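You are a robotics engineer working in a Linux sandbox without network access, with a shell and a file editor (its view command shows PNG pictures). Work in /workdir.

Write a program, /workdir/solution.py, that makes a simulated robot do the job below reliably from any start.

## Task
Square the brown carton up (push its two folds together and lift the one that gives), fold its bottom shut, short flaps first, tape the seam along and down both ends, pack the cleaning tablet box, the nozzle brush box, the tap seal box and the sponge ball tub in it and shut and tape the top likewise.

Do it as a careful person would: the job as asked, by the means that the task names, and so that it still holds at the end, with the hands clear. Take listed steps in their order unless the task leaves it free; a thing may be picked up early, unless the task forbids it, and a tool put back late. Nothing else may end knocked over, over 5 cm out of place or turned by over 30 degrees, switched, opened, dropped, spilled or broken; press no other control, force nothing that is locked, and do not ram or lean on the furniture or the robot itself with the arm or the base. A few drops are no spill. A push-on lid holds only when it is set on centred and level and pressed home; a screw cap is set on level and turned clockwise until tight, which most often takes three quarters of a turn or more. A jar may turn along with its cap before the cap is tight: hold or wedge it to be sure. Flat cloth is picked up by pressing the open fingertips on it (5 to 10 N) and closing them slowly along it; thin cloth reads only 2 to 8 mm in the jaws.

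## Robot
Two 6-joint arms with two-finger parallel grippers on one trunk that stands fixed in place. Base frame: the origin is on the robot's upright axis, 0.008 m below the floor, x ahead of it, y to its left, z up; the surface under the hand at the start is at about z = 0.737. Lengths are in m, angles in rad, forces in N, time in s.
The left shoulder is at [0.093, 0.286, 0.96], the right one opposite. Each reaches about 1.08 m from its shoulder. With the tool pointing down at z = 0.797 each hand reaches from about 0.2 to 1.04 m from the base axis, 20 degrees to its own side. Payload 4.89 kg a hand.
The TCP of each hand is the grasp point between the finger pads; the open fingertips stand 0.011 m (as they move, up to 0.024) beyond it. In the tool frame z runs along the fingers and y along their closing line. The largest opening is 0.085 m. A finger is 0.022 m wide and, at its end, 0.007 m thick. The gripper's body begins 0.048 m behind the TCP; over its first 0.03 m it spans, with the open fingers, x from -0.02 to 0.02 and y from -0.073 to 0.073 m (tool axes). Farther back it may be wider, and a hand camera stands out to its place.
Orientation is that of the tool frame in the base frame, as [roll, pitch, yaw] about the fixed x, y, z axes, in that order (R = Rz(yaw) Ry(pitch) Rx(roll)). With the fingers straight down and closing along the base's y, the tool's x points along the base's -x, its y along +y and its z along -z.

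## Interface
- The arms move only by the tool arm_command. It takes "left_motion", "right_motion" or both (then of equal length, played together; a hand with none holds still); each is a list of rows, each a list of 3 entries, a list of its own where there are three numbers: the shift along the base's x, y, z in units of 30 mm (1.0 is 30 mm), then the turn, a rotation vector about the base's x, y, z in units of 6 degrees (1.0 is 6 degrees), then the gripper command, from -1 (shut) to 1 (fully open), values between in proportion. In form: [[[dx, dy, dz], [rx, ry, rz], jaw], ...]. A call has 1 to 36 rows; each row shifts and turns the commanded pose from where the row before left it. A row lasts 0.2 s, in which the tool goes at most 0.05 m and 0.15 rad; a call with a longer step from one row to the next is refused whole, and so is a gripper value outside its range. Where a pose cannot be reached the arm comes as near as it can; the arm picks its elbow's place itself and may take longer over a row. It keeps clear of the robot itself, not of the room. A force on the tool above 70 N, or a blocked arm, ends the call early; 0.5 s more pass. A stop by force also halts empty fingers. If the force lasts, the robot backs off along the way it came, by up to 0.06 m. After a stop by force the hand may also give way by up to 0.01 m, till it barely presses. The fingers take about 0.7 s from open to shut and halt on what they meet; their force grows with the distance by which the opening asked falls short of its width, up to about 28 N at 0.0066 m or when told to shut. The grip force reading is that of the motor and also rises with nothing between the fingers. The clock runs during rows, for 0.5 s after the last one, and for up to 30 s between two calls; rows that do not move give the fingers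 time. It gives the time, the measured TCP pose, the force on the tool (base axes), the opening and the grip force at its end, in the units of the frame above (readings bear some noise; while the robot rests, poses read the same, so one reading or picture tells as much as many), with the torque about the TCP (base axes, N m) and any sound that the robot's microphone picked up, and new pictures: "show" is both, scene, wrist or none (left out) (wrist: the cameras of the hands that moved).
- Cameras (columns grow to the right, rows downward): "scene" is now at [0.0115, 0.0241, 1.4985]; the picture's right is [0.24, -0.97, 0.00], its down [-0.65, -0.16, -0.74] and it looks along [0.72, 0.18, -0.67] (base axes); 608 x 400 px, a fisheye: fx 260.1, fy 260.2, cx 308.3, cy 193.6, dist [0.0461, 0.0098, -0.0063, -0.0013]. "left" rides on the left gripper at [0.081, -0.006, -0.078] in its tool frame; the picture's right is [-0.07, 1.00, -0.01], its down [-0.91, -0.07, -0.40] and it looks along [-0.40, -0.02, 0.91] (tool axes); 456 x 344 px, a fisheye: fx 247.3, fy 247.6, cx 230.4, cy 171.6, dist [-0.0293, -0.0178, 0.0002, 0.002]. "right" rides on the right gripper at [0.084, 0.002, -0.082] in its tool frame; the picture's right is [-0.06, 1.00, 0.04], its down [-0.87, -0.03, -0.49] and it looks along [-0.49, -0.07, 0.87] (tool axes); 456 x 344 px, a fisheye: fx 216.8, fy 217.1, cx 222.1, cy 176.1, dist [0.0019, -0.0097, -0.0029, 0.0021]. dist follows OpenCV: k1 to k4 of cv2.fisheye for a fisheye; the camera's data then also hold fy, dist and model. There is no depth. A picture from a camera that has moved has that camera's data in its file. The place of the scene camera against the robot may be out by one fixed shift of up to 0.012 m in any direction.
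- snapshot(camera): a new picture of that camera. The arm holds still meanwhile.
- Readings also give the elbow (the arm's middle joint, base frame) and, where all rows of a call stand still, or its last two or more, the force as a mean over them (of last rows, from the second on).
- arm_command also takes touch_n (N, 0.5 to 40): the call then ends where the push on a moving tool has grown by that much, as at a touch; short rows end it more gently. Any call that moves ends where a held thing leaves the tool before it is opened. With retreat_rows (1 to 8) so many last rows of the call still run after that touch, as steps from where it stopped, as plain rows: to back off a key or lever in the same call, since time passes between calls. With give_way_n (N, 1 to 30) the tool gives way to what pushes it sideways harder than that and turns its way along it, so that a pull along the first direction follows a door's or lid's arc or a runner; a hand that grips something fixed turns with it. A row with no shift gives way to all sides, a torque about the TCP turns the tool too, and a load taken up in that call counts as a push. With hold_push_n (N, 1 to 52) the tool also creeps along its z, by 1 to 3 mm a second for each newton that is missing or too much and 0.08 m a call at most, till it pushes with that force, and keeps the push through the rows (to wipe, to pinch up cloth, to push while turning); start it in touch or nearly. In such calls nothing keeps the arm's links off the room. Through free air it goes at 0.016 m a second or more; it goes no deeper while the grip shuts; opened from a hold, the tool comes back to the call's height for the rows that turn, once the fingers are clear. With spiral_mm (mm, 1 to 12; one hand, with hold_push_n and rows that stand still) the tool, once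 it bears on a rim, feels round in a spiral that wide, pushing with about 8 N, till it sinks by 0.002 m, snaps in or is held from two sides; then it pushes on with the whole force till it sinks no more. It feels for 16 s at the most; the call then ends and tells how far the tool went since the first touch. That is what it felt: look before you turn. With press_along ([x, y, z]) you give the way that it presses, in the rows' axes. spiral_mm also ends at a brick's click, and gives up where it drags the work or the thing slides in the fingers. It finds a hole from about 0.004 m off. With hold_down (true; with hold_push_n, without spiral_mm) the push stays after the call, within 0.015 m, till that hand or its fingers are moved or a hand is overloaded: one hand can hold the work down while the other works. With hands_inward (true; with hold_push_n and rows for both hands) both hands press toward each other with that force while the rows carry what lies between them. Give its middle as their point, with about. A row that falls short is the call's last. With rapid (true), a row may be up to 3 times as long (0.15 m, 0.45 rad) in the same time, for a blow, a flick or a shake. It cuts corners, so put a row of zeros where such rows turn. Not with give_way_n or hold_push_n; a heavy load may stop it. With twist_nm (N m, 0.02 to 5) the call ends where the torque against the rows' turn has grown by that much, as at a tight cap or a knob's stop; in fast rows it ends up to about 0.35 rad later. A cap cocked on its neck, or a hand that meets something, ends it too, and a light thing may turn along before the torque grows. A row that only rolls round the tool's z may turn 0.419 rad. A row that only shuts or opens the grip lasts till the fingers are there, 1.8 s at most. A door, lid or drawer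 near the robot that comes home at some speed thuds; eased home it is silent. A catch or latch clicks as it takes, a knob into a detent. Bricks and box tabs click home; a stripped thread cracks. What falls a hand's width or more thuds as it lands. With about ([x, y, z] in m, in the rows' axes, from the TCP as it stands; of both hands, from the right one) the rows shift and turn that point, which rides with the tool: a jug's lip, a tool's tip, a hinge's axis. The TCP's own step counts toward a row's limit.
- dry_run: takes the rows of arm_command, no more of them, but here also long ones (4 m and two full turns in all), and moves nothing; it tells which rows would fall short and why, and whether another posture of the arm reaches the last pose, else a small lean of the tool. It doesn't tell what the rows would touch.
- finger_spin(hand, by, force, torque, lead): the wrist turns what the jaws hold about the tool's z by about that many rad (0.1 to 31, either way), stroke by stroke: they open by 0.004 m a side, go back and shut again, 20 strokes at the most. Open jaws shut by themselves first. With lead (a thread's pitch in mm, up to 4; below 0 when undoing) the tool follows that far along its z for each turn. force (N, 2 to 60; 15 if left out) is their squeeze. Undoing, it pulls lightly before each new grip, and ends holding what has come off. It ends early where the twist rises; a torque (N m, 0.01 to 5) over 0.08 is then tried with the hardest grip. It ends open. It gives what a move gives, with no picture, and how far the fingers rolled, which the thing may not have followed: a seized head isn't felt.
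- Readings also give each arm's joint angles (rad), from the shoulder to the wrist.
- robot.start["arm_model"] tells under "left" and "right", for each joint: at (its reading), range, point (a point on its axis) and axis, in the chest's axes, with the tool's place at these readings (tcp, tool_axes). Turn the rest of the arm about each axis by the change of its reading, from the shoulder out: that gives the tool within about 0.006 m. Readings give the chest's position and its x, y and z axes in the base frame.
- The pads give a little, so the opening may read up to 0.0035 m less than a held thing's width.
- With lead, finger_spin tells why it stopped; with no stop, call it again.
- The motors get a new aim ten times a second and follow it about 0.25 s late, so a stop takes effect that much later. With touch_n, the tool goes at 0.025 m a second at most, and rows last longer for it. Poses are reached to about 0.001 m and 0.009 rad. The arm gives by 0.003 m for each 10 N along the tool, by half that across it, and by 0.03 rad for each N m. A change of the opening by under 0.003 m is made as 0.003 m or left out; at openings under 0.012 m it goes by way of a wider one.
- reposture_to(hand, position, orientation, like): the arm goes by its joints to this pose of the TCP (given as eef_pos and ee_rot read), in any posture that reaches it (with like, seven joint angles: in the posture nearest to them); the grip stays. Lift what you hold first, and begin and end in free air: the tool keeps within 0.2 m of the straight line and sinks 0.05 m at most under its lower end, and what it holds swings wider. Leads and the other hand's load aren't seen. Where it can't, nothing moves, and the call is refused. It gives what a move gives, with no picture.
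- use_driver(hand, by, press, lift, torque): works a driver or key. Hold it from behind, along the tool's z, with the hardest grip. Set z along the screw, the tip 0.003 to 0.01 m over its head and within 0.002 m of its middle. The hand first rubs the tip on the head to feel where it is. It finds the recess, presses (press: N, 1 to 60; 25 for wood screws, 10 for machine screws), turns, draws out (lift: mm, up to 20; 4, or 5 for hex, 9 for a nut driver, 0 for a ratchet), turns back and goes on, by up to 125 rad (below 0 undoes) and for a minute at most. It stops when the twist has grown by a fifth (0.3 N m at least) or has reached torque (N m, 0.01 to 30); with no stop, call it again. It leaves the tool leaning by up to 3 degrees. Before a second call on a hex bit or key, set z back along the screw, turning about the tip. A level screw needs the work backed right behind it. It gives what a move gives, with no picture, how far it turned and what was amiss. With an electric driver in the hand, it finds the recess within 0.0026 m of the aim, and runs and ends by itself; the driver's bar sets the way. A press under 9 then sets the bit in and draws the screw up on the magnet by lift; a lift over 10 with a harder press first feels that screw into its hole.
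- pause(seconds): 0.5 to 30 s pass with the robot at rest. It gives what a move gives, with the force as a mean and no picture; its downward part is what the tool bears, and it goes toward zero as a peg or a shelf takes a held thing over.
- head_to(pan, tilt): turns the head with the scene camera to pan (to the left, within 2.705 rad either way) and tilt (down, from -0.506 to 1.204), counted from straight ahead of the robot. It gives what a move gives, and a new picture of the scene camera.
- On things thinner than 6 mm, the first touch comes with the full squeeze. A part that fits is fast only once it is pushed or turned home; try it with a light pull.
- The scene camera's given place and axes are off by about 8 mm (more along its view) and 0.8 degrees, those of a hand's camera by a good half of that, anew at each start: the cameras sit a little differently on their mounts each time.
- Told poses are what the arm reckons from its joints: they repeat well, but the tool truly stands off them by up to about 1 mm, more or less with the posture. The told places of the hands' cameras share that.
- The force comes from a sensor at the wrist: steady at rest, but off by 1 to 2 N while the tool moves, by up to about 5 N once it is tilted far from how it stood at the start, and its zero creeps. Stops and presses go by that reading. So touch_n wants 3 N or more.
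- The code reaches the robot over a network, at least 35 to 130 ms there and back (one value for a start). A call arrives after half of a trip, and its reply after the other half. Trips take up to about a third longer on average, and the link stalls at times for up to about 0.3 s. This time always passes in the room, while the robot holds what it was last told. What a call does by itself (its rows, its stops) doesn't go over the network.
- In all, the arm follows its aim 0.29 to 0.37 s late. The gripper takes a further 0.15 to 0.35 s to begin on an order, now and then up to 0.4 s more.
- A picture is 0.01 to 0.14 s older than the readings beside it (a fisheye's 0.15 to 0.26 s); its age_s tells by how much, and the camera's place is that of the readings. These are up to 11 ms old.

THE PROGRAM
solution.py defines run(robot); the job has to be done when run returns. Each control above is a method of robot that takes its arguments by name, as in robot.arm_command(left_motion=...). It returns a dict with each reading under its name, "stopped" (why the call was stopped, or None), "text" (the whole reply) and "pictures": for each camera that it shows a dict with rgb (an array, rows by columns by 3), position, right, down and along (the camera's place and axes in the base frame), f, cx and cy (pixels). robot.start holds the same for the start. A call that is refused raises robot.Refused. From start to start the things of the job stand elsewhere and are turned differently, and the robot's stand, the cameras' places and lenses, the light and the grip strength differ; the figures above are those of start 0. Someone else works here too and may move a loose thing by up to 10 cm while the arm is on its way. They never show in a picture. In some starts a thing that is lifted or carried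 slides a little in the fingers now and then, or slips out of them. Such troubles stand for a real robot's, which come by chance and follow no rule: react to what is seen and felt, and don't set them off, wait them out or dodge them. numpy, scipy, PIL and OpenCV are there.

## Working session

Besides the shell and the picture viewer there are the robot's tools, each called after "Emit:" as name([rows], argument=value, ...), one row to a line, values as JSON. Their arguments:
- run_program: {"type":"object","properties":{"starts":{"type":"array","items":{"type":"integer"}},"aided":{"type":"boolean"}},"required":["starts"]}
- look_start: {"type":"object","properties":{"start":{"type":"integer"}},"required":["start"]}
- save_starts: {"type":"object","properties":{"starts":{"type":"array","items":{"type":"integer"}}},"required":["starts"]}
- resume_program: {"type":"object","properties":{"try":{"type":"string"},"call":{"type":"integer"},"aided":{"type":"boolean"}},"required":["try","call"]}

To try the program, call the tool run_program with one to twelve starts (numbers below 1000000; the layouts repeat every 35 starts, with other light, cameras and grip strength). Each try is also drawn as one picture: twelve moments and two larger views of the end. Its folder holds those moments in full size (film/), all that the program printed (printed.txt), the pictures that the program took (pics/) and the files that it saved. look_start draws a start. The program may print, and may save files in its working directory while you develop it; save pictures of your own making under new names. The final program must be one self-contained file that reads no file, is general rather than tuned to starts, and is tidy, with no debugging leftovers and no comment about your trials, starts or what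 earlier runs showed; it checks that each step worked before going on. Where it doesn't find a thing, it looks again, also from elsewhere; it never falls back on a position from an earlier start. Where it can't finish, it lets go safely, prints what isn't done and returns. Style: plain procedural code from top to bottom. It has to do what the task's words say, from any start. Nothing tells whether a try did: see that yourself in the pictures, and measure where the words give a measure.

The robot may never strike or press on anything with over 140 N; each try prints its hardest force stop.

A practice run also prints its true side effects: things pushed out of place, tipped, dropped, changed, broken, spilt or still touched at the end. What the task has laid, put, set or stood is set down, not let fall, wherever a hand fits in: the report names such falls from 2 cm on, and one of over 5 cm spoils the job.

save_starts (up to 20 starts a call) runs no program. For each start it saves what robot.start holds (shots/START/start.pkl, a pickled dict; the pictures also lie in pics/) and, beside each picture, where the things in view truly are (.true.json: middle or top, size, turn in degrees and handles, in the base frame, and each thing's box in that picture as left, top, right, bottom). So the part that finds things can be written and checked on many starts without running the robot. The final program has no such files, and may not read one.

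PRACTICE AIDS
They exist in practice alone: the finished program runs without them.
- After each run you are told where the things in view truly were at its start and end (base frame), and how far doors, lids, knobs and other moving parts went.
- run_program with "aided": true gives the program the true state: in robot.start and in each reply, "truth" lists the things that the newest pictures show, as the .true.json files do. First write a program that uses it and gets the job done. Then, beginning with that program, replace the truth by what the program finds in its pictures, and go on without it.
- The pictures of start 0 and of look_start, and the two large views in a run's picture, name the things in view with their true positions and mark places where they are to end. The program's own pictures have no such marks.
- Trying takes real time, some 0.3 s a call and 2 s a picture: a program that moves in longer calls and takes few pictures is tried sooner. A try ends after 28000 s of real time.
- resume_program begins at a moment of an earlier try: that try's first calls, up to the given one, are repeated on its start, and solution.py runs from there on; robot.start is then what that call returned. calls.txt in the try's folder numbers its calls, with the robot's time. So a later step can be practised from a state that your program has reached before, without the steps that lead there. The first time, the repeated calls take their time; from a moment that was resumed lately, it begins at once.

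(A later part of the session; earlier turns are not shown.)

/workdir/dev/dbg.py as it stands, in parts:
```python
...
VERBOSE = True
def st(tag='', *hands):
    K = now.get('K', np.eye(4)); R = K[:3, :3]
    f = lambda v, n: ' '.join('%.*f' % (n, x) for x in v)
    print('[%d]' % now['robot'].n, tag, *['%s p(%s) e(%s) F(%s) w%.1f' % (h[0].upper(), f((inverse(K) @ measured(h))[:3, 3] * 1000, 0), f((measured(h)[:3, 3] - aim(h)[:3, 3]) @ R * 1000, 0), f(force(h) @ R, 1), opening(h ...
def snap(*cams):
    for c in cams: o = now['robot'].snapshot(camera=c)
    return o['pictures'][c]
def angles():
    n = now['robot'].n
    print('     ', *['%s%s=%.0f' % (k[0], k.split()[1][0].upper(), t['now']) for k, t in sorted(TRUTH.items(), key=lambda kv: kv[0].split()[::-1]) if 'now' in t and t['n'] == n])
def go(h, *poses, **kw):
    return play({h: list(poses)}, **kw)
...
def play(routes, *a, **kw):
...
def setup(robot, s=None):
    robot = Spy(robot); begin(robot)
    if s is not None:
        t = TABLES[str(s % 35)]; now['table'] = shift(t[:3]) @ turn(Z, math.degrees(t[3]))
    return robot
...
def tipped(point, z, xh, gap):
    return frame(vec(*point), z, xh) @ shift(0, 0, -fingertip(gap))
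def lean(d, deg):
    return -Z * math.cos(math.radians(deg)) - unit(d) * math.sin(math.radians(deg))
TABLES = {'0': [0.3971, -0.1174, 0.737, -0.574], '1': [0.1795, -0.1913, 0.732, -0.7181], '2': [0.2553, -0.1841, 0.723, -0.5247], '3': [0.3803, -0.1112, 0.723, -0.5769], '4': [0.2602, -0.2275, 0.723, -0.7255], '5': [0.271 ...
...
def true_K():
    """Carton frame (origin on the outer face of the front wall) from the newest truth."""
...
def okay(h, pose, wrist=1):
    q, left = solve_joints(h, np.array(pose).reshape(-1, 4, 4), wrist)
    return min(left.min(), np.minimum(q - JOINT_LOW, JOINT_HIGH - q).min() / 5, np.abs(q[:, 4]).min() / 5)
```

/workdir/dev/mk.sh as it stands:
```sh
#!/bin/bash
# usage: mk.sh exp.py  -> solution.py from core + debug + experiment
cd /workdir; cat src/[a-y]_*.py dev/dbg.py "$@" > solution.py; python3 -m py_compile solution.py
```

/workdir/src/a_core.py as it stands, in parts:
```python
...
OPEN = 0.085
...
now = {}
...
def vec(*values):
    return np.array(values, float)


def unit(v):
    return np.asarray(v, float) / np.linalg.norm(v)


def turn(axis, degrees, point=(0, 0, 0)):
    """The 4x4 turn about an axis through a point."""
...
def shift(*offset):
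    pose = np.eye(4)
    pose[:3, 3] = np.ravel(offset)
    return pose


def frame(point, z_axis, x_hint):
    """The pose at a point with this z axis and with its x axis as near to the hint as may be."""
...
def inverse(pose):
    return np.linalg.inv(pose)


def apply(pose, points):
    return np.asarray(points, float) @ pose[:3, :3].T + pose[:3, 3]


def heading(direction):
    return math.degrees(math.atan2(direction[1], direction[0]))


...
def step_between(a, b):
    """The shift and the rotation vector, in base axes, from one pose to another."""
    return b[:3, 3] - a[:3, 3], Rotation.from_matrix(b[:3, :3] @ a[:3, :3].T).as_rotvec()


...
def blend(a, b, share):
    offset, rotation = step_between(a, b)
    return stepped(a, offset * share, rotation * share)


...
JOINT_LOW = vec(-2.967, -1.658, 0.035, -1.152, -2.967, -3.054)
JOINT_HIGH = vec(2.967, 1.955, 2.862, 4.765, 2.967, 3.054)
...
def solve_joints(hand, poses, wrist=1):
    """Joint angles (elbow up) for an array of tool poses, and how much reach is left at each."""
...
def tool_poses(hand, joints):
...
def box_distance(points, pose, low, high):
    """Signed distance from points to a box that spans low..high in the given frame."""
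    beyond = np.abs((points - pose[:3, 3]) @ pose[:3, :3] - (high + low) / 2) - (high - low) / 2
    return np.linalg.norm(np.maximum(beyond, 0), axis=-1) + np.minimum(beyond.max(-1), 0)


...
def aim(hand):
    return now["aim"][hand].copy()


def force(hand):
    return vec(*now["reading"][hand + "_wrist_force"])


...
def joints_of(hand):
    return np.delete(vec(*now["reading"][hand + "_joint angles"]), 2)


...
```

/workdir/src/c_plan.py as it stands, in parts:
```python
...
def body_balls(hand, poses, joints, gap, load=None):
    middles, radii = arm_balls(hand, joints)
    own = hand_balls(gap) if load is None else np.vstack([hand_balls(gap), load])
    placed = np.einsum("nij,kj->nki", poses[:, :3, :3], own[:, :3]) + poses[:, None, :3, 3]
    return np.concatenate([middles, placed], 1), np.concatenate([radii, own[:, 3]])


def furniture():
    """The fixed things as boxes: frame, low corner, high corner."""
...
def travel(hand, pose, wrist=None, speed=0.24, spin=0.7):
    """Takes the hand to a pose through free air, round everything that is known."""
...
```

```bash
cd /workdir
cat > dev/e1.py <<'EOF'
def run(robot):
    s = 14
    robot = setup(robot, s); K, th = true_K(); now['K'] = K
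    now['things']['c'] = (now['table'], vec(0, 0, 0), vec(.8, .84, .02))
    lam = 14; sl, cl = math.sin(math.radians(lam)), math.cos(math.radians(lam))
    def R(th, clear, push=0, side=-1, cam=-1):
        s, c = math.sin(math.radians(th)), math.cos(math.radians(th))
        psi = np.interp(th, [14, 38], [90, 0]); sp, cp = math.sin(math.radians(psi)), math.cos(math.radians(psi))
        cx, cz = .11 + .15 * c + .0035 * s, .0035 + .15 * s - .0035 * c
        pz = .007 + .15 * s + clear - OPEN * sl
        px = cx - (cz - pz) * min(sl / cl * cp, c / s) - push + .011 * sp
        return K @ shift(px, 0, pz) @ turn(Z, side * psi) @ tipped([-OPEN / 2 * cl, 0, OPEN / 2 * sl], lean(X, lam), cam * Y, OPEN)
    def L(ln, push=0, up=0):
        return K @ tipped([-.11 - .0035 * min(1, ln / 15) + push, 0, .0005 + up + .022 * math.sin(math.radians(ln))], lean(-X, ln), -X, 0.05) @ shift(0.011, 0, 0)
    print([okay('right', R(t, 0)) for t in (2, 90, 145)], okay('left', L(2)), okay('left', L(17)))
    now['gap']['left'] = .05
    travel('left', L(0, -.012, .06)); travel('right', R(2, .07, -.012))
    play(dict(left=[L(0, -.012)], right=[R(2, .0115, -.012)]), speed=.1)
    play(dict(left=[L(0, .014)], right=[R(2, .0115, .014)]), speed=.03); st('push')
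    play(dict(left=[L(0, .012), L(0, .006)], right=[R(7, .0115, .012), R(14, .009, .006)]), speed=.02); st('lift'); snap('scene', 'right'); angles()
    if true_K()[1] < 8: return
    T = np.arange(18, 89, 5)
    play(dict(left=[L(np.interp(t, [45, 80], [0, 17]), np.interp(t, [14, 40], [.005, .001])) for t in T], right=[R(t, np.interp(t, [14, 45, 75, 88], [.009, .004, .001, -.003]), np.interp(t, [14, 40], [.005, .001])) for t in T]), speed=.06); st('88'); snap('scene', 'left'); angles()
    go('left', L(17, -.03, .02), shift(K[:3, 1] * -.15) @ L(17, -.05, .16)); st('left off'); angles()
    for a, b in ((88, 120), (120, 143)):
        go('right', *[R(t, -.003 if t < 115 else -.001, -.002) for t in np.linspace(a, b, 5)[1:]], speed=.06); snap('scene'); st(b, 'right'); angles(); print((inverse(K) @ true_K()[0])[:3, 3])
    go('right', *[R(t, c, -.002) for t, c in ((130, 0), (118, 0), (106, .001), (96, .004), (88, .01), (85, .06))], speed=.06); snap('scene'); st('end', 'right'); angles(); print((inverse(K) @ true_K()[0])[:3])
    robot.pause(seconds=20); angles()
EOF
dev/mk.sh dev/e1.py
```

```text
(no output)
```

Emit:
run_program(starts=[14], aided=true)

```text
start 14: the program ran to its end; ended at 55 s after 18 calls; force stops 0; side effects: none; picture: runs/017_start14/film.png
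truly, at the start (base frame, m): cleaning tablet box middle [0.859, 0.186, 0.756], turned 164.0 degrees; brown carton inside top [0.676, 0.048, 0.818], turned -142.0 degrees; nozzle brush box middle [0.987, 0.055, 0.753], turned 105.0 degrees; tap seal box middle [0.96, 0.221, 0.753], turned 127.0 degrees; sponge ball tub middle [1.029, 0.15, 0.758], turned 45.0 degrees; brown carton back wall middle [0.586, -0.08, 0.75], turned to 178.0 degrees (shut 90.0, open 0.0); brown carton back top flap middle [0.64, -0.15, 0.75], turned to 0.0 degrees (shut 90.0, open 0.0); brown carton back bottom flap middle [0.531, -0.01, 0.75], turned to 0.0 degrees (shut 90.0, open 0.0); brown carton left bottom flap middle [0.679, 0.101, 0.748], turned to 0.0 degrees (shut 90.0, open 0.0); brown carton front bottom flap middle [0.649, 0.082, 0.741], turned to 0.0 degrees (shut 90.0, open 0.0); red tape gun middle [0.501, -0.317, 0.769], turned -1.0 degrees; brown carton left wall middle [0.731, 0.034, 0.748], turned to 2.0 degrees (shut 90.0, open 0.0); brown carton front top flap middle [0.758, -0.058, 0.741], turned to 0.0 degrees (shut 90.0, open 0.0); brown carton left top flap middle [0.784, -0.033, 0.748], turned to 0.0 degrees (shut 90.0, open 0.0)
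truly, at the end (base frame, m): brown carton middle [0.831, 0.148, 0.741], turned -137.0 degrees; cleaning tablet box middle [0.928, 0.247, 0.756], turned 133.0 degrees; brown carton inside top [0.8, 0.18, 0.818], turned -137.0 degrees; nozzle brush box middle [1.005, 0.058, 0.753], turned 89.0 degrees; tap seal box middle [0.995, 0.252, 0.753], turned 134.0 degrees; sponge ball tub middle [1.029, 0.15, 0.758], turned 45.0 degrees; brown carton left bottom flap middle [0.806, 0.241, 0.783], turned to 0.0 degrees (shut 90.0, open 0.0); brown carton back bottom flap middle [0.676, 0.124, 0.821], turned to 0.0 degrees (shut 90.0, open 0.0); brown carton front bottom flap middle [0.77, 0.212, 0.741], turned to 0.0 degrees (shut 90.0, open 0.0); brown carton left wall middle [0.865, 0.18, 0.783], turned to 30.6 degrees (shut 90.0, open 0.0); brown carton back wall middle [0.737, 0.059, 0.821], turned to 149.4 degrees (shut 90.0, open 0.0); brown carton right wall middle [0.703, 0.027, 0.78], turned to 30.6 degrees (shut 90.0, open 0.0); brown carton back top flap middle [0.798, -0.005, 0.821], turned to 0.0 degrees (shut 90.0, open 0.0); brown carton right top flap middle [0.762, -0.035, 0.78], turned to -0.0 degrees (shut 90.0, open 0.0); brown carton right bottom flap middle [0.645, 0.089, 0.78], turned to -0.0 degrees (shut 90.0, open 0.0); brown carton left top flap middle [0.923, 0.118, 0.783], turned to 0.0 degrees (shut 90.0, open 0.0)
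truly, parts that move: brown carton back wall turns from 90 (shut) to 0 (open) degrees: 178 at the start, 91.4 to 178 on the way, 149.4 at the end; brown carton back top flap turns from 90 (shut) to 0 (open) degrees: 0 at the start, 0 to 0 on the way, 0 at the end; brown carton back bottom flap turns from 90 (shut) to 0 (open) degrees: 0 at the start, 0 to 0 on the way, 0 at the end; brown carton left bottom flap turns from 90 (shut) to 0 (open) degrees: 0 at the start, 0 to 0 on the way, 0 at the end; brown carton front bottom flap turns from 90 (shut) to 0 (open) degrees: 0 at the start, 0 to 0 on the way, 0 at the end; brown carton left wall turns from 90 (shut) to 0 (open) degrees: 2 at the start, 2 to 88.6 on the way, 30.6 at the end; brown carton front top flap turns from 90 (shut) to 0 (open) degrees: 0 at the start, 0 to 0 on the way, 0 at the end; brown carton left top flap turns from 90 (shut) to 0 (open) degrees: 0 at the start, 0 to 0 on the way, 0 at the end
[np.float64(0.05277305507503236), np.float64(0.2395828480943317), np.float64(0.18334882822104437)] 0.11169579054317658 0.07318903598996573
[4] push L p(-120 -1 25) e(-13 -1 3) F(-33.4 0.3 0.0) w50.5 R p(268 38 22) e(11 -1 -2) F(34.5 2.8 5.6) w85.6
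[5] lift L p(-121 -0 22) e(-6 -0 1) F(-14.9 0.1 -1.1) w50.5 R p(267 38 51) e(5 -1 -1) F(15.3 1.0 1.1) w85.3
      bB=0 fB=0 lB=0 rB=-0 bT=0 fT=0 lT=0 bW=168 lW=12
[8] 88 L p(-131 -2 23) e(-2 -2 -1) F(-9.2 0.3 -2.9) w50.5 R p(81 0 158) e(3 0 4) F(11.5 0.9 10.2) w85.6
      bB=0 fB=0 lB=0 rB=-0 bT=0 fT=0 lT=0 rT=-0 bW=91 lW=89 rW=89
  [11] model: ['left wall 0.006']
[11] left off L p(-180 -151 183) e(0 -1 -1) F(0.2 -0.4 -0.1) w50.5 R p(79 -1 154) e(1 -1 -0) F(1.2 1.0 -0.2) w85.3
      bB=0 fB=0 lB=0 rB=-0 bT=0 fT=0 lT=0 rT=-0 bW=126 lW=54 rW=54
[13] 120 R p(13 -0 135) e(1 -0 -1) F(0.9 1.0 0.5) w85.3
      bB=0 fB=0 lB=0 bT=0 fT=0 lT=0 bW=126 lW=54
[-0.1414 -0.0264  0.0018]
[15] 143 R p(-9 1 108) e(7 1 12) F(29.5 1.5 25.9) w86.1
      bB=0 fB=0 lB=0 rB=-0 bT=0 fT=0 lT=0 bW=137 lW=43
[-0.1863 -0.0282 -0.0005]
[17] end R p(94 -0 216) e(1 -0 -1) F(0.9 1.1 0.1) w85.3
      bB=0 fB=0 lB=0 rB=-0 bT=0 fT=0 lT=0 bW=149 lW=31
[[ 0.9957 -0.0929 -0.0013 -0.1837]
 [ 0.0929  0.9957 -0.0004 -0.0282]
 [ 0.0013  0.0003  1.     -0.0005]]
      bB=0 fB=0 lB=0 rB=-0 bT=0 fT=0 lT=0 bW=149 lW=31
```

```bash
cd /workdir && cat > dev/e1.py <<'EOF'
def run(robot):
    s = 14
    robot = setup(robot, s); K, th = true_K(); now['K'] = K
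    now['things']['c'] = (now['table'], vec(0, 0, 0), vec(.8, .84, .02))
    lam = 14; sl, cl = math.sin(math.radians(lam)), math.cos(math.radians(lam))
    KK = lambda th: K @ shift(np.interp(th, [20, 80], [0, .075]), 0, 0)
    def R(th, clear, push=0, side=-1, cam=-1):
        s, c = math.sin(math.radians(th)), math.cos(math.radians(th))
        psi = np.interp(th, [14, 38], [90, 0]); sp, cp = math.sin(math.radians(psi)), math.cos(math.radians(psi))
        cx, cz = .11 + .15 * c + .0035 * s, .0035 + .15 * s - .0035 * c
        pz = .007 + .15 * s + clear - OPEN * sl
        px = cx - (cz - pz) * min(sl / cl * cp, c / s) - push + .011 * sp
        return KK(th) @ shift(px, 0, pz) @ turn(Z, side * psi) @ tipped([-OPEN / 2 * cl, 0, OPEN / 2 * sl], lean(X, lam), cam * Y, OPEN)
    def L(th, push=0, up=0):
        s, c = math.sin(math.radians(th)), math.cos(math.radians(th))
        ln, h = np.interp(th, [55, 102], [0, 26]), np.interp(th, [65, 90], [0, .05])
        return KK(th) @ tipped([-.11 - .0035 * s + h * c + push, 0, .0005 + .005 * min(1, ln / 5) + up + h * s], lean(-X, ln), -X, 0.05) @ shift(0.011, 0, 0)
    now['gap']['left'] = .05
    travel('left', L(2, -.012, .06)); travel('right', R(2, .07, -.012))
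    play(dict(left=[L(2, -.012)], right=[R(2, .0115, -.012)]), speed=.1)
    play(dict(left=[L(2, .014)], right=[R(2, .0115, .014)]), speed=.03); st('push')
    play(dict(left=[L(2, .012), L(2, .006)], right=[R(7, .0115, .012), R(14, .009, .006)]), speed=.02); st('lift'); angles()
    if true_K()[1] < 8: return
    for T in (np.arange(18, 79, 5), np.arange(82, 103, 5)):
        play(dict(left=[L(t, np.interp(t, [14, 40], [.005, .001])) for t in T], right=[R(t, np.interp(t, [14, 45, 92, 102], [.009, .004, .002, -.003]), np.interp(t, [14, 40], [.005, .001])) for t in T]), speed=.06); snap('scene'); st(T[-1]); angles()
    go('left', L(102, -.02, .01), shift(K[:3, 1] * -.2) @ L(102, -.05, .14)); st('left off'); angles()
    for a, b in ((102, 125), (125, 146)):
        go('right', *[R(t, -.001, -.002) for t in np.linspace(a, b, 5)[1:]], speed=.06); snap('scene'); st(b, 'right'); angles(); print((inverse(K) @ true_K()[0])[:3, 3])
    go('right', *[R(t, c, -.002) for t, c in ((130, 0), (118, 0), (106, .001), (96, .004), (88, .01), (85, .06))], speed=.06); snap('scene'); st('end', 'right'); angles(); print((inverse(K) @ true_K()[0])[:3])
    robot.pause(seconds=20); angles()
EOF
dev/mk.sh dev/e1.py
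```

```text
(no output)
```

Emit:
run_program(starts=[14], aided=true)

```text
start 14: the program ran to its end; ended at 54 s after 17 calls; force stops 0; side effects: none; picture: runs/018_start14/film.png
truly, at the start (base frame, m): cleaning tablet box middle [0.859, 0.186, 0.756], turned 164.0 degrees; brown carton inside top [0.676, 0.048, 0.818], turned -142.0 degrees; nozzle brush box middle [0.987, 0.055, 0.753], turned 105.0 degrees; tap seal box middle [0.96, 0.221, 0.753], turned 127.0 degrees; sponge ball tub middle [1.029, 0.15, 0.758], turned 45.0 degrees; brown carton back wall middle [0.586, -0.08, 0.75], turned to 178.0 degrees (shut 90.0, open 0.0); brown carton back top flap middle [0.64, -0.15, 0.75], turned to 0.0 degrees (shut 90.0, open 0.0); brown carton back bottom flap middle [0.531, -0.01, 0.75], turned to 0.0 degrees (shut 90.0, open 0.0); brown carton left bottom flap middle [0.679, 0.101, 0.748], turned to 0.0 degrees (shut 90.0, open 0.0); brown carton front bottom flap middle [0.649, 0.082, 0.741], turned to 0.0 degrees (shut 90.0, open 0.0); red tape gun middle [0.501, -0.317, 0.769], turned -1.0 degrees; brown carton left wall middle [0.731, 0.034, 0.748], turned to 2.0 degrees (shut 90.0, open 0.0); brown carton front top flap middle [0.758, -0.058, 0.741], turned to 0.0 degrees (shut 90.0, open 0.0); brown carton left top flap middle [0.784, -0.033, 0.748], turned to 0.0 degrees (shut 90.0, open 0.0)
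truly, at the end (base frame, m): cleaning tablet box middle [0.859, 0.186, 0.756], turned 164.0 degrees; brown carton inside top [0.613, 0.006, 0.818], turned -142.0 degrees; nozzle brush box middle [0.987, 0.055, 0.753], turned 105.0 degrees; tap seal box middle [0.96, 0.221, 0.753], turned 127.0 degrees; sponge ball tub middle [1.029, 0.15, 0.758], turned 45.0 degrees; brown carton back wall middle [0.619, -0.045, 0.893], turned to 100.5 degrees (shut 90.0, open 0.0); brown carton back top flap middle [0.674, -0.115, 0.893], turned to 0.0 degrees (shut 90.0, open 0.0); brown carton back bottom flap middle [0.564, 0.025, 0.893], turned to 0.0 degrees (shut 90.0, open 0.0); brown carton right wall middle [0.542, -0.106, 0.817], turned to 79.5 degrees (shut 90.0, open 0.0); brown carton right top flap middle [0.594, -0.173, 0.817], turned to -0.0 degrees (shut 90.0, open 0.0); brown carton right bottom flap middle [0.489, -0.039, 0.817], turned to -0.0 degrees (shut 90.0, open 0.0); brown carton left bottom flap middle [0.665, 0.099, 0.817], turned to 0.0 degrees (shut 90.0, open 0.0); brown carton left wall middle [0.718, 0.032, 0.817], turned to 79.5 degrees (shut 90.0, open 0.0); brown carton front top flap middle [0.695, -0.099, 0.741], turned to 0.0 degrees (shut 90.0, open 0.0); brown carton left top flap middle [0.77, -0.035, 0.817], turned to 0.0 degrees (shut 90.0, open 0.0); brown carton front bottom flap middle [0.586, 0.041, 0.741], turned to 0.2 degrees (shut 90.0, open 0.0)
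truly, parts that move: brown carton back wall turns from 90 (shut) to 0 (open) degrees: 178 at the start, 45 to 178 on the way, 100.5 at the end; brown carton back top flap turns from 90 (shut) to 0 (open) degrees: 0 at the start, 0 to 0 on the way, 0 at the end; brown carton back bottom flap turns from 90 (shut) to 0 (open) degrees: 0 at the start, 0 to 0 on the way, 0 at the end; brown carton left bottom flap turns from 90 (shut) to 0 (open) degrees: 0 at the start, 0 to 0 on the way, 0 at the end; brown carton front bottom flap turns from 90 (shut) to 0 (open) degrees: 0 at the start, 0 to 0.2 on the way, 0.2 at the end; brown carton left wall turns from 90 (shut) to 0 (open) degrees: 2 at the start, 2 to 135 on the way, 79.5 at the end; brown carton front top flap turns from 90 (shut) to 0 (open) degrees: 0 at the start, 0 to 0 on the way, 0 at the end; brown carton left top flap turns from 90 (shut) to 0 (open) degrees: 0 at the start, 0 to 0 on the way, 0 at the end
[4] push L p(-121 -2 25) e(-13 -2 3) F(-34.9 -0.1 -0.8) w50.5 R p(268 38 22) e(11 -1 -2) F(34.7 3.2 4.6) w85.3
[5] lift L p(-120 -1 22) e(-5 -1 1) F(-15.5 0.3 -1.4) w50.5 R p(267 38 51) e(5 -0 -1) F(16.1 0.8 1.5) w85.3
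      bB=0 fB=0 lB=0 bT=0 fT=-0 lT=0 bW=167 lW=13
[7] 78 L p(-50 1 50) e(0 1 1) F(-3.0 -0.2 -0.2) w50.5 R p(176 -1 156) e(1 -1 -0) F(3.5 1.3 0.2) w85.3
      bB=0 fB=0 lB=0 rB=-0 bT=0 fT=0 lT=0 rT=-0 bW=104 lW=76 rW=76
[9] 102 L p(-67 -0 68) e(0 -0 -0) F(-1.9 -0.2 1.5) w50.5 R p(122 -0 153) e(0 -0 2) F(2.1 1.9 5.2) w85.6
      bB=0 lB=0 rB=-0 bT=0 fT=0 lT=0 rT=-0 bW=77 lW=103 rW=103
[10] left off L p(-117 -200 209) e(1 -0 0) F(-0.6 -1.1 0.6) w50.5 R p(122 -0 152) e(-0 -0 1) F(0.9 2.5 4.0) w85.6
      bB=0 fB=0 lB=0 rB=-0 bT=0 fT=0 rT=-0 bW=77 lW=103 rW=103
[12] 125 R p(79 -0 131) e(-1 -0 2) F(-1.0 0.2 4.4) w85.3
      bB=0 fB=0 lB=0 rB=-0 bT=0 fT=0 lT=0 rT=-0 bW=57 lW=123 rW=123
[ 0.0747 -0.0061  0.    ]
[14] 146 R p(58 -0 111) e(1 -0 21) F(15.6 0.1 42.2) w86.1
      bB=0 fB=0 lB=0 rB=-0 bT=0 fT=0 lT=0 rT=-0 bW=45 lW=135 rW=135
[ 0.0713 -0.0059 -0.0002]
[16] end R p(169 -0 217) e(1 -0 1) F(0.8 0.7 0.2) w85.3
      bB=0 fB=0 lB=0 rB=-0 bT=0 fT=0 lT=0 rT=-0 bW=100 lW=80 rW=80
[[ 1.     -0.0007 -0.0046  0.0752]
 [ 0.0007  1.     -0.0015 -0.0065]
 [ 0.0046  0.0015  1.      0.0001]]
      bB=0 fB=0 lB=0 rB=-0 bT=0 fT=0 lT=0 rT=-0 bW=100 lW=80 rW=80
```

```bash
cd /workdir && cp dev/e1.py dev/e_square.py
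cat > dev/e1.py <<'EOF'
def run(robot):
    s = 14
    robot = setup(robot, s); snap('scene'); K, th = true_K(); now['K'] = K
    go('right', shift(0, 0, -.003) @ aim('right')); st('held', 'right'); angles()
    robot.pause(seconds=30); robot.pause(seconds=30); st('held', 'right'); angles()
    p = aim('right'); go('right', *[shift(K[:3, :3] @ vec(.15 * (math.cos(t) + .707), 0, .15 * (math.sin(t) - .707) + c)) @ p for t, c in zip(np.radians([125, 115, 105, 95, 85, 80]), [0, 0, .002, .006, .015, .06])], speed=.06); snap('scene'); angles()
    K, th = true_K(); B = K @ shift(0, 0, .0785)
    now['things']['c'] = (B, vec(-.115, -.126, -.08), vec(.14, .126, .08))
    def G(B, sg, out):
        tau = math.radians(25)
        z = -(sg * X * math.sin(tau) + unit(vec(0, -1, 1)) * math.cos(tau))
        return B @ tipped([sg * (.1135 + out), 0, 0], z, sg * X, OPEN) @ shift(.011, 0, 0)
    now['gap']['left'] = OPEN
    travel('left', G(B, -1, .035)); travel('right', G(B, 1, .04))
    both = lambda Bs, out, **k: play(dict(left=[G(b, -1, out) for b in Bs], right=[G(b, 1, out) for b in Bs]), **k)
    both([B], -.004, speed=.04); st('squeeze'); snap('scene'); angles()
    c = apply(now['table'], [.16, .42, 0]); S = shift(c) @ turn(Z, -90); E = S @ shift(0, 0, .1265) @ turn(X, -90)
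    def way(u):
        a = math.radians(90 * u); P = blend(K, S, u)
        return P @ shift(0, 0, .012 + .0785 * math.cos(a) + .126 * math.sin(a)) @ turn(X, -90 * u)
    both([way(u) for u in np.linspace(0, 1, 9)], -.004, speed=.1, spin=.4); st('turned'); snap('scene'); angles(); print((inverse(S) @ true_K()[0] @ shift(0, 0, .0785))[:3])
    both([E], -.004, speed=.03); st('down'); both([E], .03, speed=.04); snap('scene'); angles(); print((inverse(S) @ true_K()[0] @ shift(0, 0, .0785))[:3])
    now['K'] = S; now['things']['c'] = (S, vec(-.125, -.08, 0), vec(.125, .08, .252))
    now['gap'].update(left=0, right=0)
    def F(sg, a, r=.058, off=0):
        a = math.radians(a)
        return S @ tipped([sg * (.11 - r * math.sin(a) + (.0035 + off) * math.cos(a)), 0, .1725 + r * math.cos(a) + (.0035 + off) * math.sin(a) + .004], lean(sg * X, 12), sg * X, 0) @ shift(.011, 0, 0)
    travel('left', F(-1, 0, off=.03)); travel('right', F(1, 0, off=.03)); snap('left', 'right', 'scene')
    def fold(*A):
        play(dict(left=[F(-1, a) for a in A], right=[F(1, a) for a in A]), speed=.06); snap('scene'); st(A[-1]); angles()
    fold(0, 15, 30, 45); fold(60, 75, 90); snap('left', 'right'); fold(75, 60, 45, 30); fold(45, 60, 75, 90, 105); 
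    if abs(force('left')[2]) < 15: fold(120)
    if abs(force('left')[2]) < 15: fold(130)
    fold(105, 90, 75, 60, 45, 30); snap('left', 'right')
EOF
dev/mk.sh dev/e1.py
```

```text
(no output)
```

Emit:
resume_program(try="018_start14", call=13, aided=true)

```text
start 14: the program crashed; ended at 129 s after 18 calls; force stops 0; side effects: parcel right top is still touched; parcel back top is still touched; picture: runs/019_start14/film.png
truly, at the start (base frame, m): cleaning tablet box middle [0.859, 0.186, 0.756], turned 164.0 degrees; brown carton inside top [0.676, 0.048, 0.818], turned -142.0 degrees; nozzle brush box middle [0.987, 0.055, 0.753], turned 105.0 degrees; tap seal box middle [0.96, 0.221, 0.753], turned 127.0 degrees; sponge ball tub middle [1.029, 0.15, 0.758], turned 45.0 degrees; brown carton back wall middle [0.586, -0.08, 0.75], turned to 178.0 degrees (shut 90.0, open 0.0); brown carton back top flap middle [0.64, -0.15, 0.75], turned to 0.0 degrees (shut 90.0, open 0.0); brown carton back bottom flap middle [0.531, -0.01, 0.75], turned to 0.0 degrees (shut 90.0, open 0.0); brown carton left bottom flap middle [0.679, 0.101, 0.748], turned to 0.0 degrees (shut 90.0, open 0.0); brown carton front bottom flap middle [0.649, 0.082, 0.741], turned to 0.0 degrees (shut 90.0, open 0.0); red tape gun middle [0.501, -0.317, 0.769], turned -1.0 degrees; brown carton left wall middle [0.731, 0.034, 0.748], turned to 2.0 degrees (shut 90.0, open 0.0); brown carton front top flap middle [0.758, -0.058, 0.741], turned to 0.0 degrees (shut 90.0, open 0.0); brown carton left top flap middle [0.784, -0.033, 0.748], turned to 0.0 degrees (shut 90.0, open 0.0)
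truly, at the end (base frame, m): brown carton middle [0.643, -0.142, 0.783], turned -172.0 degrees; cleaning tablet box middle [0.859, 0.186, 0.756], turned 164.0 degrees; brown carton inside top [0.635, -0.075, 0.841], turned -172.0 degrees; nozzle brush box middle [0.987, 0.055, 0.753], turned 105.0 degrees; tap seal box middle [0.96, 0.221, 0.753], turned 127.0 degrees; sponge ball tub middle [1.029, 0.15, 0.758], turned 45.0 degrees; brown carton right top flap middle [0.553, -0.211, 0.887], turned to -2.9 degrees (shut 90.0, open 0.0); brown carton back top flap middle [0.677, -0.172, 0.954], turned to 0.7 degrees (shut 90.0, open 0.0); brown carton right wall middle [0.542, -0.132, 0.86], turned to 98.4 degrees (shut 90.0, open 0.0); brown carton back bottom flap middle [0.65, -0.006, 0.897], turned to 0.4 degrees (shut 90.0, open 0.0); brown carton front top flap middle [0.656, -0.225, 0.812], turned to 0.6 degrees (shut 90.0, open 0.0); brown carton back wall middle [0.663, -0.089, 0.926], turned to 81.6 degrees (shut 90.0, open 0.0); red tape gun middle [0.501, -0.317, 0.769], turned -1.0 degrees; brown carton right bottom flap middle [0.53, -0.052, 0.832], turned to 1.3 degrees (shut 90.0, open 0.0); brown carton left top flap middle [0.776, -0.179, 0.877], turned to 0.1 degrees (shut 90.0, open 0.0); brown carton left bottom flap middle [0.75, -0.02, 0.822], turned to 0.0 degrees (shut 90.0, open 0.0)
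truly, parts that move: brown carton back wall turns from 90 (shut) to 0 (open) degrees: 178 at the start, 45 to 178 on the way, 81.6 at the end; brown carton back top flap turns from 90 (shut) to 0 (open) degrees: 0 at the start, 0 to 0.7 on the way, 0.7 at the end; brown carton back bottom flap turns from 90 (shut) to 0 (open) degrees: 0 at the start, 0 to 0.4 on the way, 0.4 at the end; brown carton left bottom flap turns from 90 (shut) to 0 (open) degrees: 0 at the start, 0 to 0 on the way, 0 at the end; brown carton front bottom flap turns from 90 (shut) to 0 (open) degrees: 0 at the start, 0 to 1.1 on the way, 1.1 at the end; brown carton left wall turns from 90 (shut) to 0 (open) degrees: 2 at the start, 2 to 135 on the way, 87.5 at the end; brown carton front top flap turns from 90 (shut) to 0 (open) degrees: 0 at the start, 0 to 0.9 on the way, 0.6 at the end; brown carton left top flap turns from 90 (shut) to 0 (open) degrees: 0 at the start, 0 to 0.1 on the way, 0.1 at the end
=-0 bW=45 lW=135 rW=135
[4] held R p(-13 6 111) e(-0 -0 3) F(17.7 0.6 48.8) w86.1
      bB=0 fB=0 lB=0 rB=0 bT=0 fT=0 lT=0 rT=0 bW=45 lW=135 rW=135
      bB=0 fB=0 lB=0 rB=0 bT=0 fT=0 rT=0 bW=87 lW=93 rW=93
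[10] squeeze L p(-68 -4 82) e(-5 -0 -0) F(-10.4 -0.1 -0.5) w85.3 R p(187 -3 61) e(2 1 -22) F(12.6 4.1 1.0) w85.3
      bB=0 fB=0 lB=0 rB=0 fT=0 lT=0 rT=0 bW=91 lW=89 rW=89
  [12] model: ['right part -0.004']
  [12] STOP stopped in row 16 (right hand): the arm was blocked (forearm on something outside); the commanded pose is now the measured one
  [12] ['the right forearm leant on something, up to 39 N']
[12] turned L p(-92 -44 162) e(0 0 0) F(-4.9 -3.9 1.3) w85.3 R p(140 62 141) e(0 0 0) F(5.9 4.8 -1.0) w85.3
      bB=0 fB=0 lB=0 rB=2 bT=0 fT=0 lT=0 bW=90 lW=90 rW=90
[[ 0.9121  0.2494  0.3254  0.0085]
 [-0.4093  0.6006  0.6869 -0.0281]
 [-0.0241 -0.7597  0.6499  0.1505]]
  [14] model: ['right part -0.003']
  [14] STOP stopped in row 3 (right hand): the arm was blocked (forearm on something outside); the commanded pose is now the measured one
  [14] ['the right forearm leant on something, up to 21 N']
[14] down L p(-92 -45 161) e(0 0 0) F(-1.4 -0.8 0.1) w85.3 R p(140 63 140) e(0 0 0) F(1.8 1.5 -0.1) w85.3
  [15] model: ['right part -0.007']
  [15] STOP stopped in row 2 (right hand): the arm was blocked (forearm on something outside); the commanded pose is now the measured one
  [15] ['the right forearm leant on something, up to 61 N']
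      lB=0 rB=1 bT=0 fT=1 lT=0 rT=1 bW=92 lW=88 rW=88
[[ 0.8567  0.5158  0.0011 -0.0468]
 [-0.5158  0.8567  0.0023 -0.1173]
 [ 0.0002 -0.0025  1.      0.0781]]
  [18] STOP stopped in row 34 (right hand): the arm was blocked; the commanded pose is now the measured one
  [18] ['the right forearm leant on something, up to 18 N']
Traceback (most recent call last):
  File "solution.py", line 574, in run
    travel('left', F(-1, 0, off=.03)); travel('right', F(1, 0, off=.03)); snap('left', 'right', 'scene')
                                       ~~~~~~^^^^^^^^^^^^^^^^^^^^^^^^^^^
  File "solution.py", line 458, in travel
    raise RuntimeError(f"the {hand} hand was held up: {why}")
RuntimeError: the right hand was held up: stopped in row 34 (right hand): the arm was blocked; the commanded pose is now the measured one
```

```bash
cd /workdir
cat >> dev/dbg.py <<'EOF'
def margin(routes, gaps=None, wrists=None, detail=False):
    B = {}; v = {}
    for h, P in routes.items():
        P = np.array(P); q, left = solve_joints(h, P, (wrists or {}).get(h, 1))
        m, r = B[h] = body_balls(h, P, q, (gaps or {}).get(h, OPEN)); F = furniture()
        for k, x in dict(part=(box_distance(m, *F[0]) - r).min(), wall=(box_distance(m, *F[2]) - r).min(), body=min((box_distance(m, *b) - r).min() for b in F[3:]), tab=(box_distance(m, *F[1]) - r)[:, r > 0.02].min(),
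                         reach=left.min(), lim=np.minimum(q - JOINT_LOW, JOINT_HIGH - q).min() * .2, sing=(np.abs(q[:, 4]).min() - .15) * .2, jump=(2 - np.abs(np.diff(q, axis=0)).max(initial=0)) * .2).items(): v[h[0] + k] = x
    if len(B) == 2: v['arms'] = (np.linalg.norm(B['left'][0][:, :, None] - B['right'][0][:, None], axis=-1) - B['left'][1][:, None] - B['right'][1]).min()
    k = min(v, key=v.get)
    return (round(float(v[k]), 3), k) if detail else v[k]
def table_of(s):
    t = TABLES[str(s % 35)]; return shift(t[:3]) @ turn(Z, math.degrees(t[3]))
EOF
cat > dev/off.py <<'EOF'
import glob
for f in sorted(glob.glob('/workdir/src/[a-y]_*.py')) + ['/workdir/dev/dbg.py']: exec(compile(open(f).read(), f, 'exec'))
EOF
cat > dev/t1.py <<'EOF'
exec(open('/workdir/dev/off.py').read())
import itertools
def G(B, sg, out, ph=45, tau=25):
    tau, ph = math.radians(tau), math.radians(ph)
    z = -(sg * X * math.sin(tau) + vec(0, -math.sin(ph), math.cos(ph)) * math.cos(tau))
    return B @ tipped([sg * (.1135 + out), 0, 0], z, sg * X, OPEN) @ shift(.011, 0, 0)
def gun(S, x, z, al, cam, tilt=0):
    a = math.radians(al); g = frame(vec(x, 0, z), -Y, X * math.cos(a) - Z * math.sin(a)) @ shift(-.1415, .0505, 0)
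    return S @ g @ shift(-.06, -.017, .003) @ turn(Y, -tilt) @ frame(vec(0, 0, 0), -Z, cam * X)
def tape(S, top, cam, tilt): return [gun(S, *p, cam, tilt) for p in [(.15, top - .06, 85), (.125, top + .012, 80), (0, top + .012, 55), (-.125, top + .012, 40), (-.14, top - .06, 40), (-.14, top - .06, 65)]]
for s in range(35):
    T = now['table'] = table_of(s); best = []
    for x, y, yaw in itertools.product((.1, .14, .18), (.36, .42), (-135, -120, -105, -90, -75, -60)):
        S = shift(apply(T, [x, y, 0])) @ turn(Z, yaw); E = S @ shift(0, 0, .1265) @ turn(X, -90)
        m1 = margin(dict(left=[G(E, -1, .03, 55)], right=[G(E, 1, .03, 55)]), detail=True)
        m2 = max((min(margin(dict(right=tape(S, top, cam, tilt)), dict(right=.02), dict(right=w), detail=True) for top in (.18, .108)), cam, w, tilt) for cam in (1, -1) for w in (1,) for tilt in (0, 30))
        best.append((min(m1[0], m2[0][0]), x, y, yaw, m1, m2))
    best.sort(reverse=True); print(s, round(heading(T[:3, 0])), best[0][1:], sum(b[0] > .02 for b in best))
EOF
time python3 dev/t1.py
```

```text
0 -33 (0.1, 0.36, -75, (-0.025, 'rpart'), ((-0.009, 'rbody'), 1, 1, 0)) 0
1 -41 (0.14, 0.42, -90, (-0.025, 'rpart'), ((-0.024, 'rbody'), 1, 1, 0)) 0
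2 -30 (0.18, 0.42, -60, (-0.014, 'rpart'), ((-0.018, 'rbody'), 1, 1, 0)) 0
3 -33 (0.1, 0.36, -75, (-0.025, 'rpart'), ((-0.015, 'rbody'), 1, 1, 0)) 0
4 -42 (0.14, 0.42, -75, (0.004, 'rpart'), ((0.007, 'rbody'), 1, 1, 0)) 0
5 -8 (0.18, 0.36, -75, (-0.056, 'rpart'), ((-0.071, 'rbody'), 1, 1, 0)) 0
6 -54 (0.1, 0.42, -60, (0.019, 'rpart'), ((-0.016, 'rbody'), 1, 1, 30)) 0
7 -51 (0.1, 0.42, -90, (-0.008, 'rpart'), ((0.007, 'rbody'), 1, 1, 0)) 0
8 -43 (0.14, 0.42, -60, (-0.038, 'rpart'), ((-0.036, 'rpart'), 1, 1, 0)) 0
9 -44 (0.1, 0.42, -105, (-0.018, 'rpart'), ((-0.017, 'rreach'), 1, 1, 0)) 0
10 -3 (0.18, 0.36, -75, (-0.058, 'rpart'), ((-0.086, 'rbody'), 1, 1, 0)) 0
11 -57 (0.1, 0.42, -60, (0.03, 'rpart'), ((-0.018, 'rpart'), 1, 1, 30)) 0
12 -38 (0.1, 0.42, -75, (0.005, 'rpart'), ((-0.011, 'rbody'), 1, 1, 0)) 0
13 -59 (0.1, 0.42, -75, (-0.01, 'rpart'), ((-0.003, 'rbody'), 1, 1, 30)) 0
14 -41 (0.14, 0.42, -75, (0.022, 'rpart'), ((0.014, 'rpart'), 1, 1, 0)) 0
15 -51 (0.14, 0.42, -60, (0.005, 'rpart'), ((-0.028, 'rpart'), 1, 1, 30)) 0
16 -49 (0.1, 0.42, -75, (-0.005, 'rpart'), ((0.016, 'rbody'), 1, 1, 0)) 0
17 -57 (0.14, 0.42, -75, (-0.008, 'rpart'), ((-0.001, 'rpart'), 1, 1, 30)) 0
18 -57 (0.14, 0.42, -75, (0.001, 'rpart'), ((-0.002, 'rbody'), 1, 1, 30)) 0
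19 -42 (0.1, 0.42, -90, (-0.041, 'rpart'), ((-0.047, 'rbody'), 1, 1, 0)) 0
20 -54 (0.1, 0.42, -90, (-0.004, 'rpart'), ((0.015, 'rbody'), 1, 1, 0)) 0
21 -47 (0.1, 0.36, -75, (-0.023, 'rpart'), ((-0.025, 'rbody'), 1, 1, 0)) 0
22 -30 (0.1, 0.36, -120, (0.057, 'rpart'), ((0.029, 'rbody'), 1, 1, 30)) 1
23 -43 (0.1, 0.42, -60, (0.039, 'rpart'), ((0.008, 'rpart'), 1, 1, 0)) 0
24 -39 (0.14, 0.42, -75, (-0.014, 'rpart'), ((-0.004, 'rbody'), 1, 1, 0)) 0
25 -54 (0.1, 0.42, -60, (0.022, 'rpart'), ((-0.016, 'rbody'), 1, 1, 30)) 0
26 -40 (0.1, 0.42, -75, (0.013, 'rpart'), ((0.002, 'rbody'), 1, 1, 0)) 0
27 -39 (0.18, 0.42, -75, (-0.004, 'rpart'), ((-0.004, 'rpart'), 1, 1, 0)) 0
28 -47 (0.1, 0.42, -90, (-0.026, 'rpart'), ((-0.014, 'rbody'), 1, 1, 0)) 0
29 -31 (0.14, 0.42, -60, (-0.038, 'rreach'), ((-0.045, 'rbody'), 1, 1, 0)) 0
30 -39 (0.14, 0.42, -75, (0.031, 'rpart'), ((0.02, 'rbody'), 1, 1, 0)) 0
31 -42 (0.14, 0.42, -75, (0.008, 'rpart'), ((0.005, 'rbody'), 1, 1, 0)) 0
32 -48 (0.1, 0.42, -60, (-0.008, 'rpart'), ((-0.019, 'rpart'), 1, 1, 0)) 0
33 -40 (0.14, 0.42, -90, (-0.037, 'rpart'), ((-0.037, 'rbody'), 1, 1, 0)) 0
34 -31 (0.18, 0.42, -75, (-0.008, 'rpart'), ((-0.008, 'rbody'), 1, 1, 0)) 0
real	0m13.665s
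user	0m13.356s
sys	0m0.151s
```

```bash
cd /workdir && cat > dev/e1.py <<'EOF'
def run(robot):
    global VERBOSE; VERBOSE = False
    robot = setup(robot, 14)
    q0 = joints_of('left'); q = q0.copy(); q[0] = -1.2; q[1] = -.3; q[2] = 2.0; q[3] = 1.7
    go('left', *tool_poses('left', np.linspace(q0, q, 12)))
    out = []; rng = np.random.default_rng(1); q0 = joints_of('right')
    def test(Q):
        P = tool_poses('right', Q); last = aim('right'); rows = []
        for p in P:
            o, r = step_between(last, p); last = p; rows.append([(o / .03).tolist(), (np.degrees(r) / 6).tolist(), 1])
        try: out.append((Q, robot.dry_run(right_motion=rows)['text']))
        except robot.Refused as e: print('refused', e)
    for q2 in (0.2, .4, .55, .7, .85, 1.0, 1.2):
        a = vec(.8, q2, 2.2 - q2, 2.2, 1.57, 0); b = a.copy(); b[0] = 1.7
        test(np.vstack([np.linspace(q0, a, 6)[1:], np.linspace(a, b, 31)]))
    for k in range(40):
        sw = rng.uniform(-.2, 1.1); pitch = rng.uniform(-1.5, 1.2); q5 = rng.uniform(.6, 2.6)
        a = vec(sw, .6, 1.75 + rng.uniform(-.2, .15), 2.35 - pitch, q5, rng.uniform(-2, 2)); b = a.copy(); b[2] = 2.84; b[1] = rng.uniform(.1, .9); b[3] = b[1] + b[2] - pitch
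        test(np.vstack([np.linspace(q0, a, 7)[1:], np.linspace(a, b, 30)]))
    pickle.dump(out, open('dry.pkl', 'wb')); print(out[3][1][:600])
EOF
dev/mk.sh dev/e1.py
```

```text
(no output)
```

Emit:
run_program(starts=[10], aided=true)

```text
start 10: the program ran to its end; ended at 10 s after 48 calls; force stops 0; side effects: none; picture: runs/020_start10/film.png
truly, at the start (base frame, m): brown carton middle [0.481, 0.391, 0.74], turned -93.0 degrees; cleaning tablet box middle [0.36, 0.56, 0.756], turned -95.0 degrees; brown carton inside top [0.436, 0.393, 0.817], turned -93.0 degrees; nozzle brush box middle [0.559, 0.633, 0.752], turned -84.0 degrees; tap seal box middle [0.471, 0.6, 0.752], turned 17.0 degrees; sponge ball tub middle [0.469, 0.69, 0.758], turned 38.0 degrees; red tape gun middle [0.469, 0.046, 0.768], turned -31.0 degrees; brown carton left bottom flap middle [0.397, 0.43, 0.747], turned to 0.0 degrees (shut 90.0, open 0.0); brown carton left wall middle [0.482, 0.426, 0.747], turned to 2.0 degrees (shut 90.0, open 0.0); brown carton front bottom flap middle [0.392, 0.395, 0.74], turned to 0.0 degrees (shut 90.0, open 0.0); brown carton left top flap middle [0.567, 0.422, 0.747], turned to 0.0 degrees (shut 90.0, open 0.0); brown carton back wall middle [0.474, 0.241, 0.749], turned to 178.0 degrees (shut 90.0, open 0.0); brown carton back bottom flap middle [0.385, 0.245, 0.749], turned to 0.0 degrees (shut 90.0, open 0.0); brown carton back top flap middle [0.562, 0.237, 0.749], turned to 0.0 degrees (shut 90.0, open 0.0); brown carton front top flap middle [0.569, 0.387, 0.74], turned to 0.0 degrees (shut 90.0, open 0.0)
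truly, at the end (base frame, m): brown carton middle [0.481, 0.391, 0.74], turned -93.0 degrees; cleaning tablet box middle [0.36, 0.56, 0.756], turned -95.0 degrees; brown carton inside top [0.436, 0.393, 0.817], turned -93.0 degrees; nozzle brush box middle [0.559, 0.633, 0.752], turned -84.0 degrees; tap seal box middle [0.471, 0.6, 0.752], turned 17.0 degrees; sponge ball tub middle [0.469, 0.69, 0.758], turned 38.0 degrees; red tape gun middle [0.469, 0.046, 0.768], turned -31.0 degrees; brown carton back wall middle [0.474, 0.241, 0.749], turned to 178.0 degrees (shut 90.0, open 0.0); brown carton back bottom flap middle [0.385, 0.245, 0.749], turned to 0.0 degrees (shut 90.0, open 0.0); brown carton back top flap middle [0.562, 0.237, 0.749], turned to 0.0 degrees (shut 90.0, open 0.0); brown carton left bottom flap middle [0.397, 0.43, 0.747], turned to 0.0 degrees (shut 90.0, open 0.0); brown carton front bottom flap middle [0.392, 0.395, 0.74], turned to 0.0 degrees (shut 90.0, open 0.0); brown carton front top flap middle [0.569, 0.387, 0.74], turned to 0.0 degrees (shut 90.0, open 0.0)
truly, parts that move: brown carton left bottom flap turns from 90 (shut) to 0 (open) degrees: 0 at the start, 0 to 0 on the way, 0 at the end; brown carton left wall turns from 90 (shut) to 0 (open) degrees: 2 at the start, 2 to 2 on the way, 2 at the end; brown carton front bottom flap turns from 90 (shut) to 0 (open) degrees: 0 at the start, 0 to 0 on the way, 0 at the end; brown carton left top flap turns from 90 (shut) to 0 (open) degrees: 0 at the start, 0 to 0 on the way, 0 at the end; brown carton back wall turns from 90 (shut) to 0 (open) degrees: 178 at the start, 178 to 178 on the way, 178 at the end; brown carton back bottom flap turns from 90 (shut) to 0 (open)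 degrees: 0 at the start, 0 to 0 on the way, 0 at the end; brown carton back top flap turns from 90 (shut) to 0 (open) degrees: 0 at the start, 0 to 0 on the way, 0 at the end; brown carton front top flap turns from 90 (shut) to 0 (open) degrees: 0 at the start, 0 to 0 on the way, 0 at the end
right hand would fall short: row 16, 17, 18, 19, 20, 21, 22, 23, 24, 25, 26, 27, 28, 29, 30, 31, 32, 33, 34, 35, 36 (row 16: the arm would meet the other arm; short by 0.005 m and 0.0 rad; another posture of the arm reaches the last pose)
```

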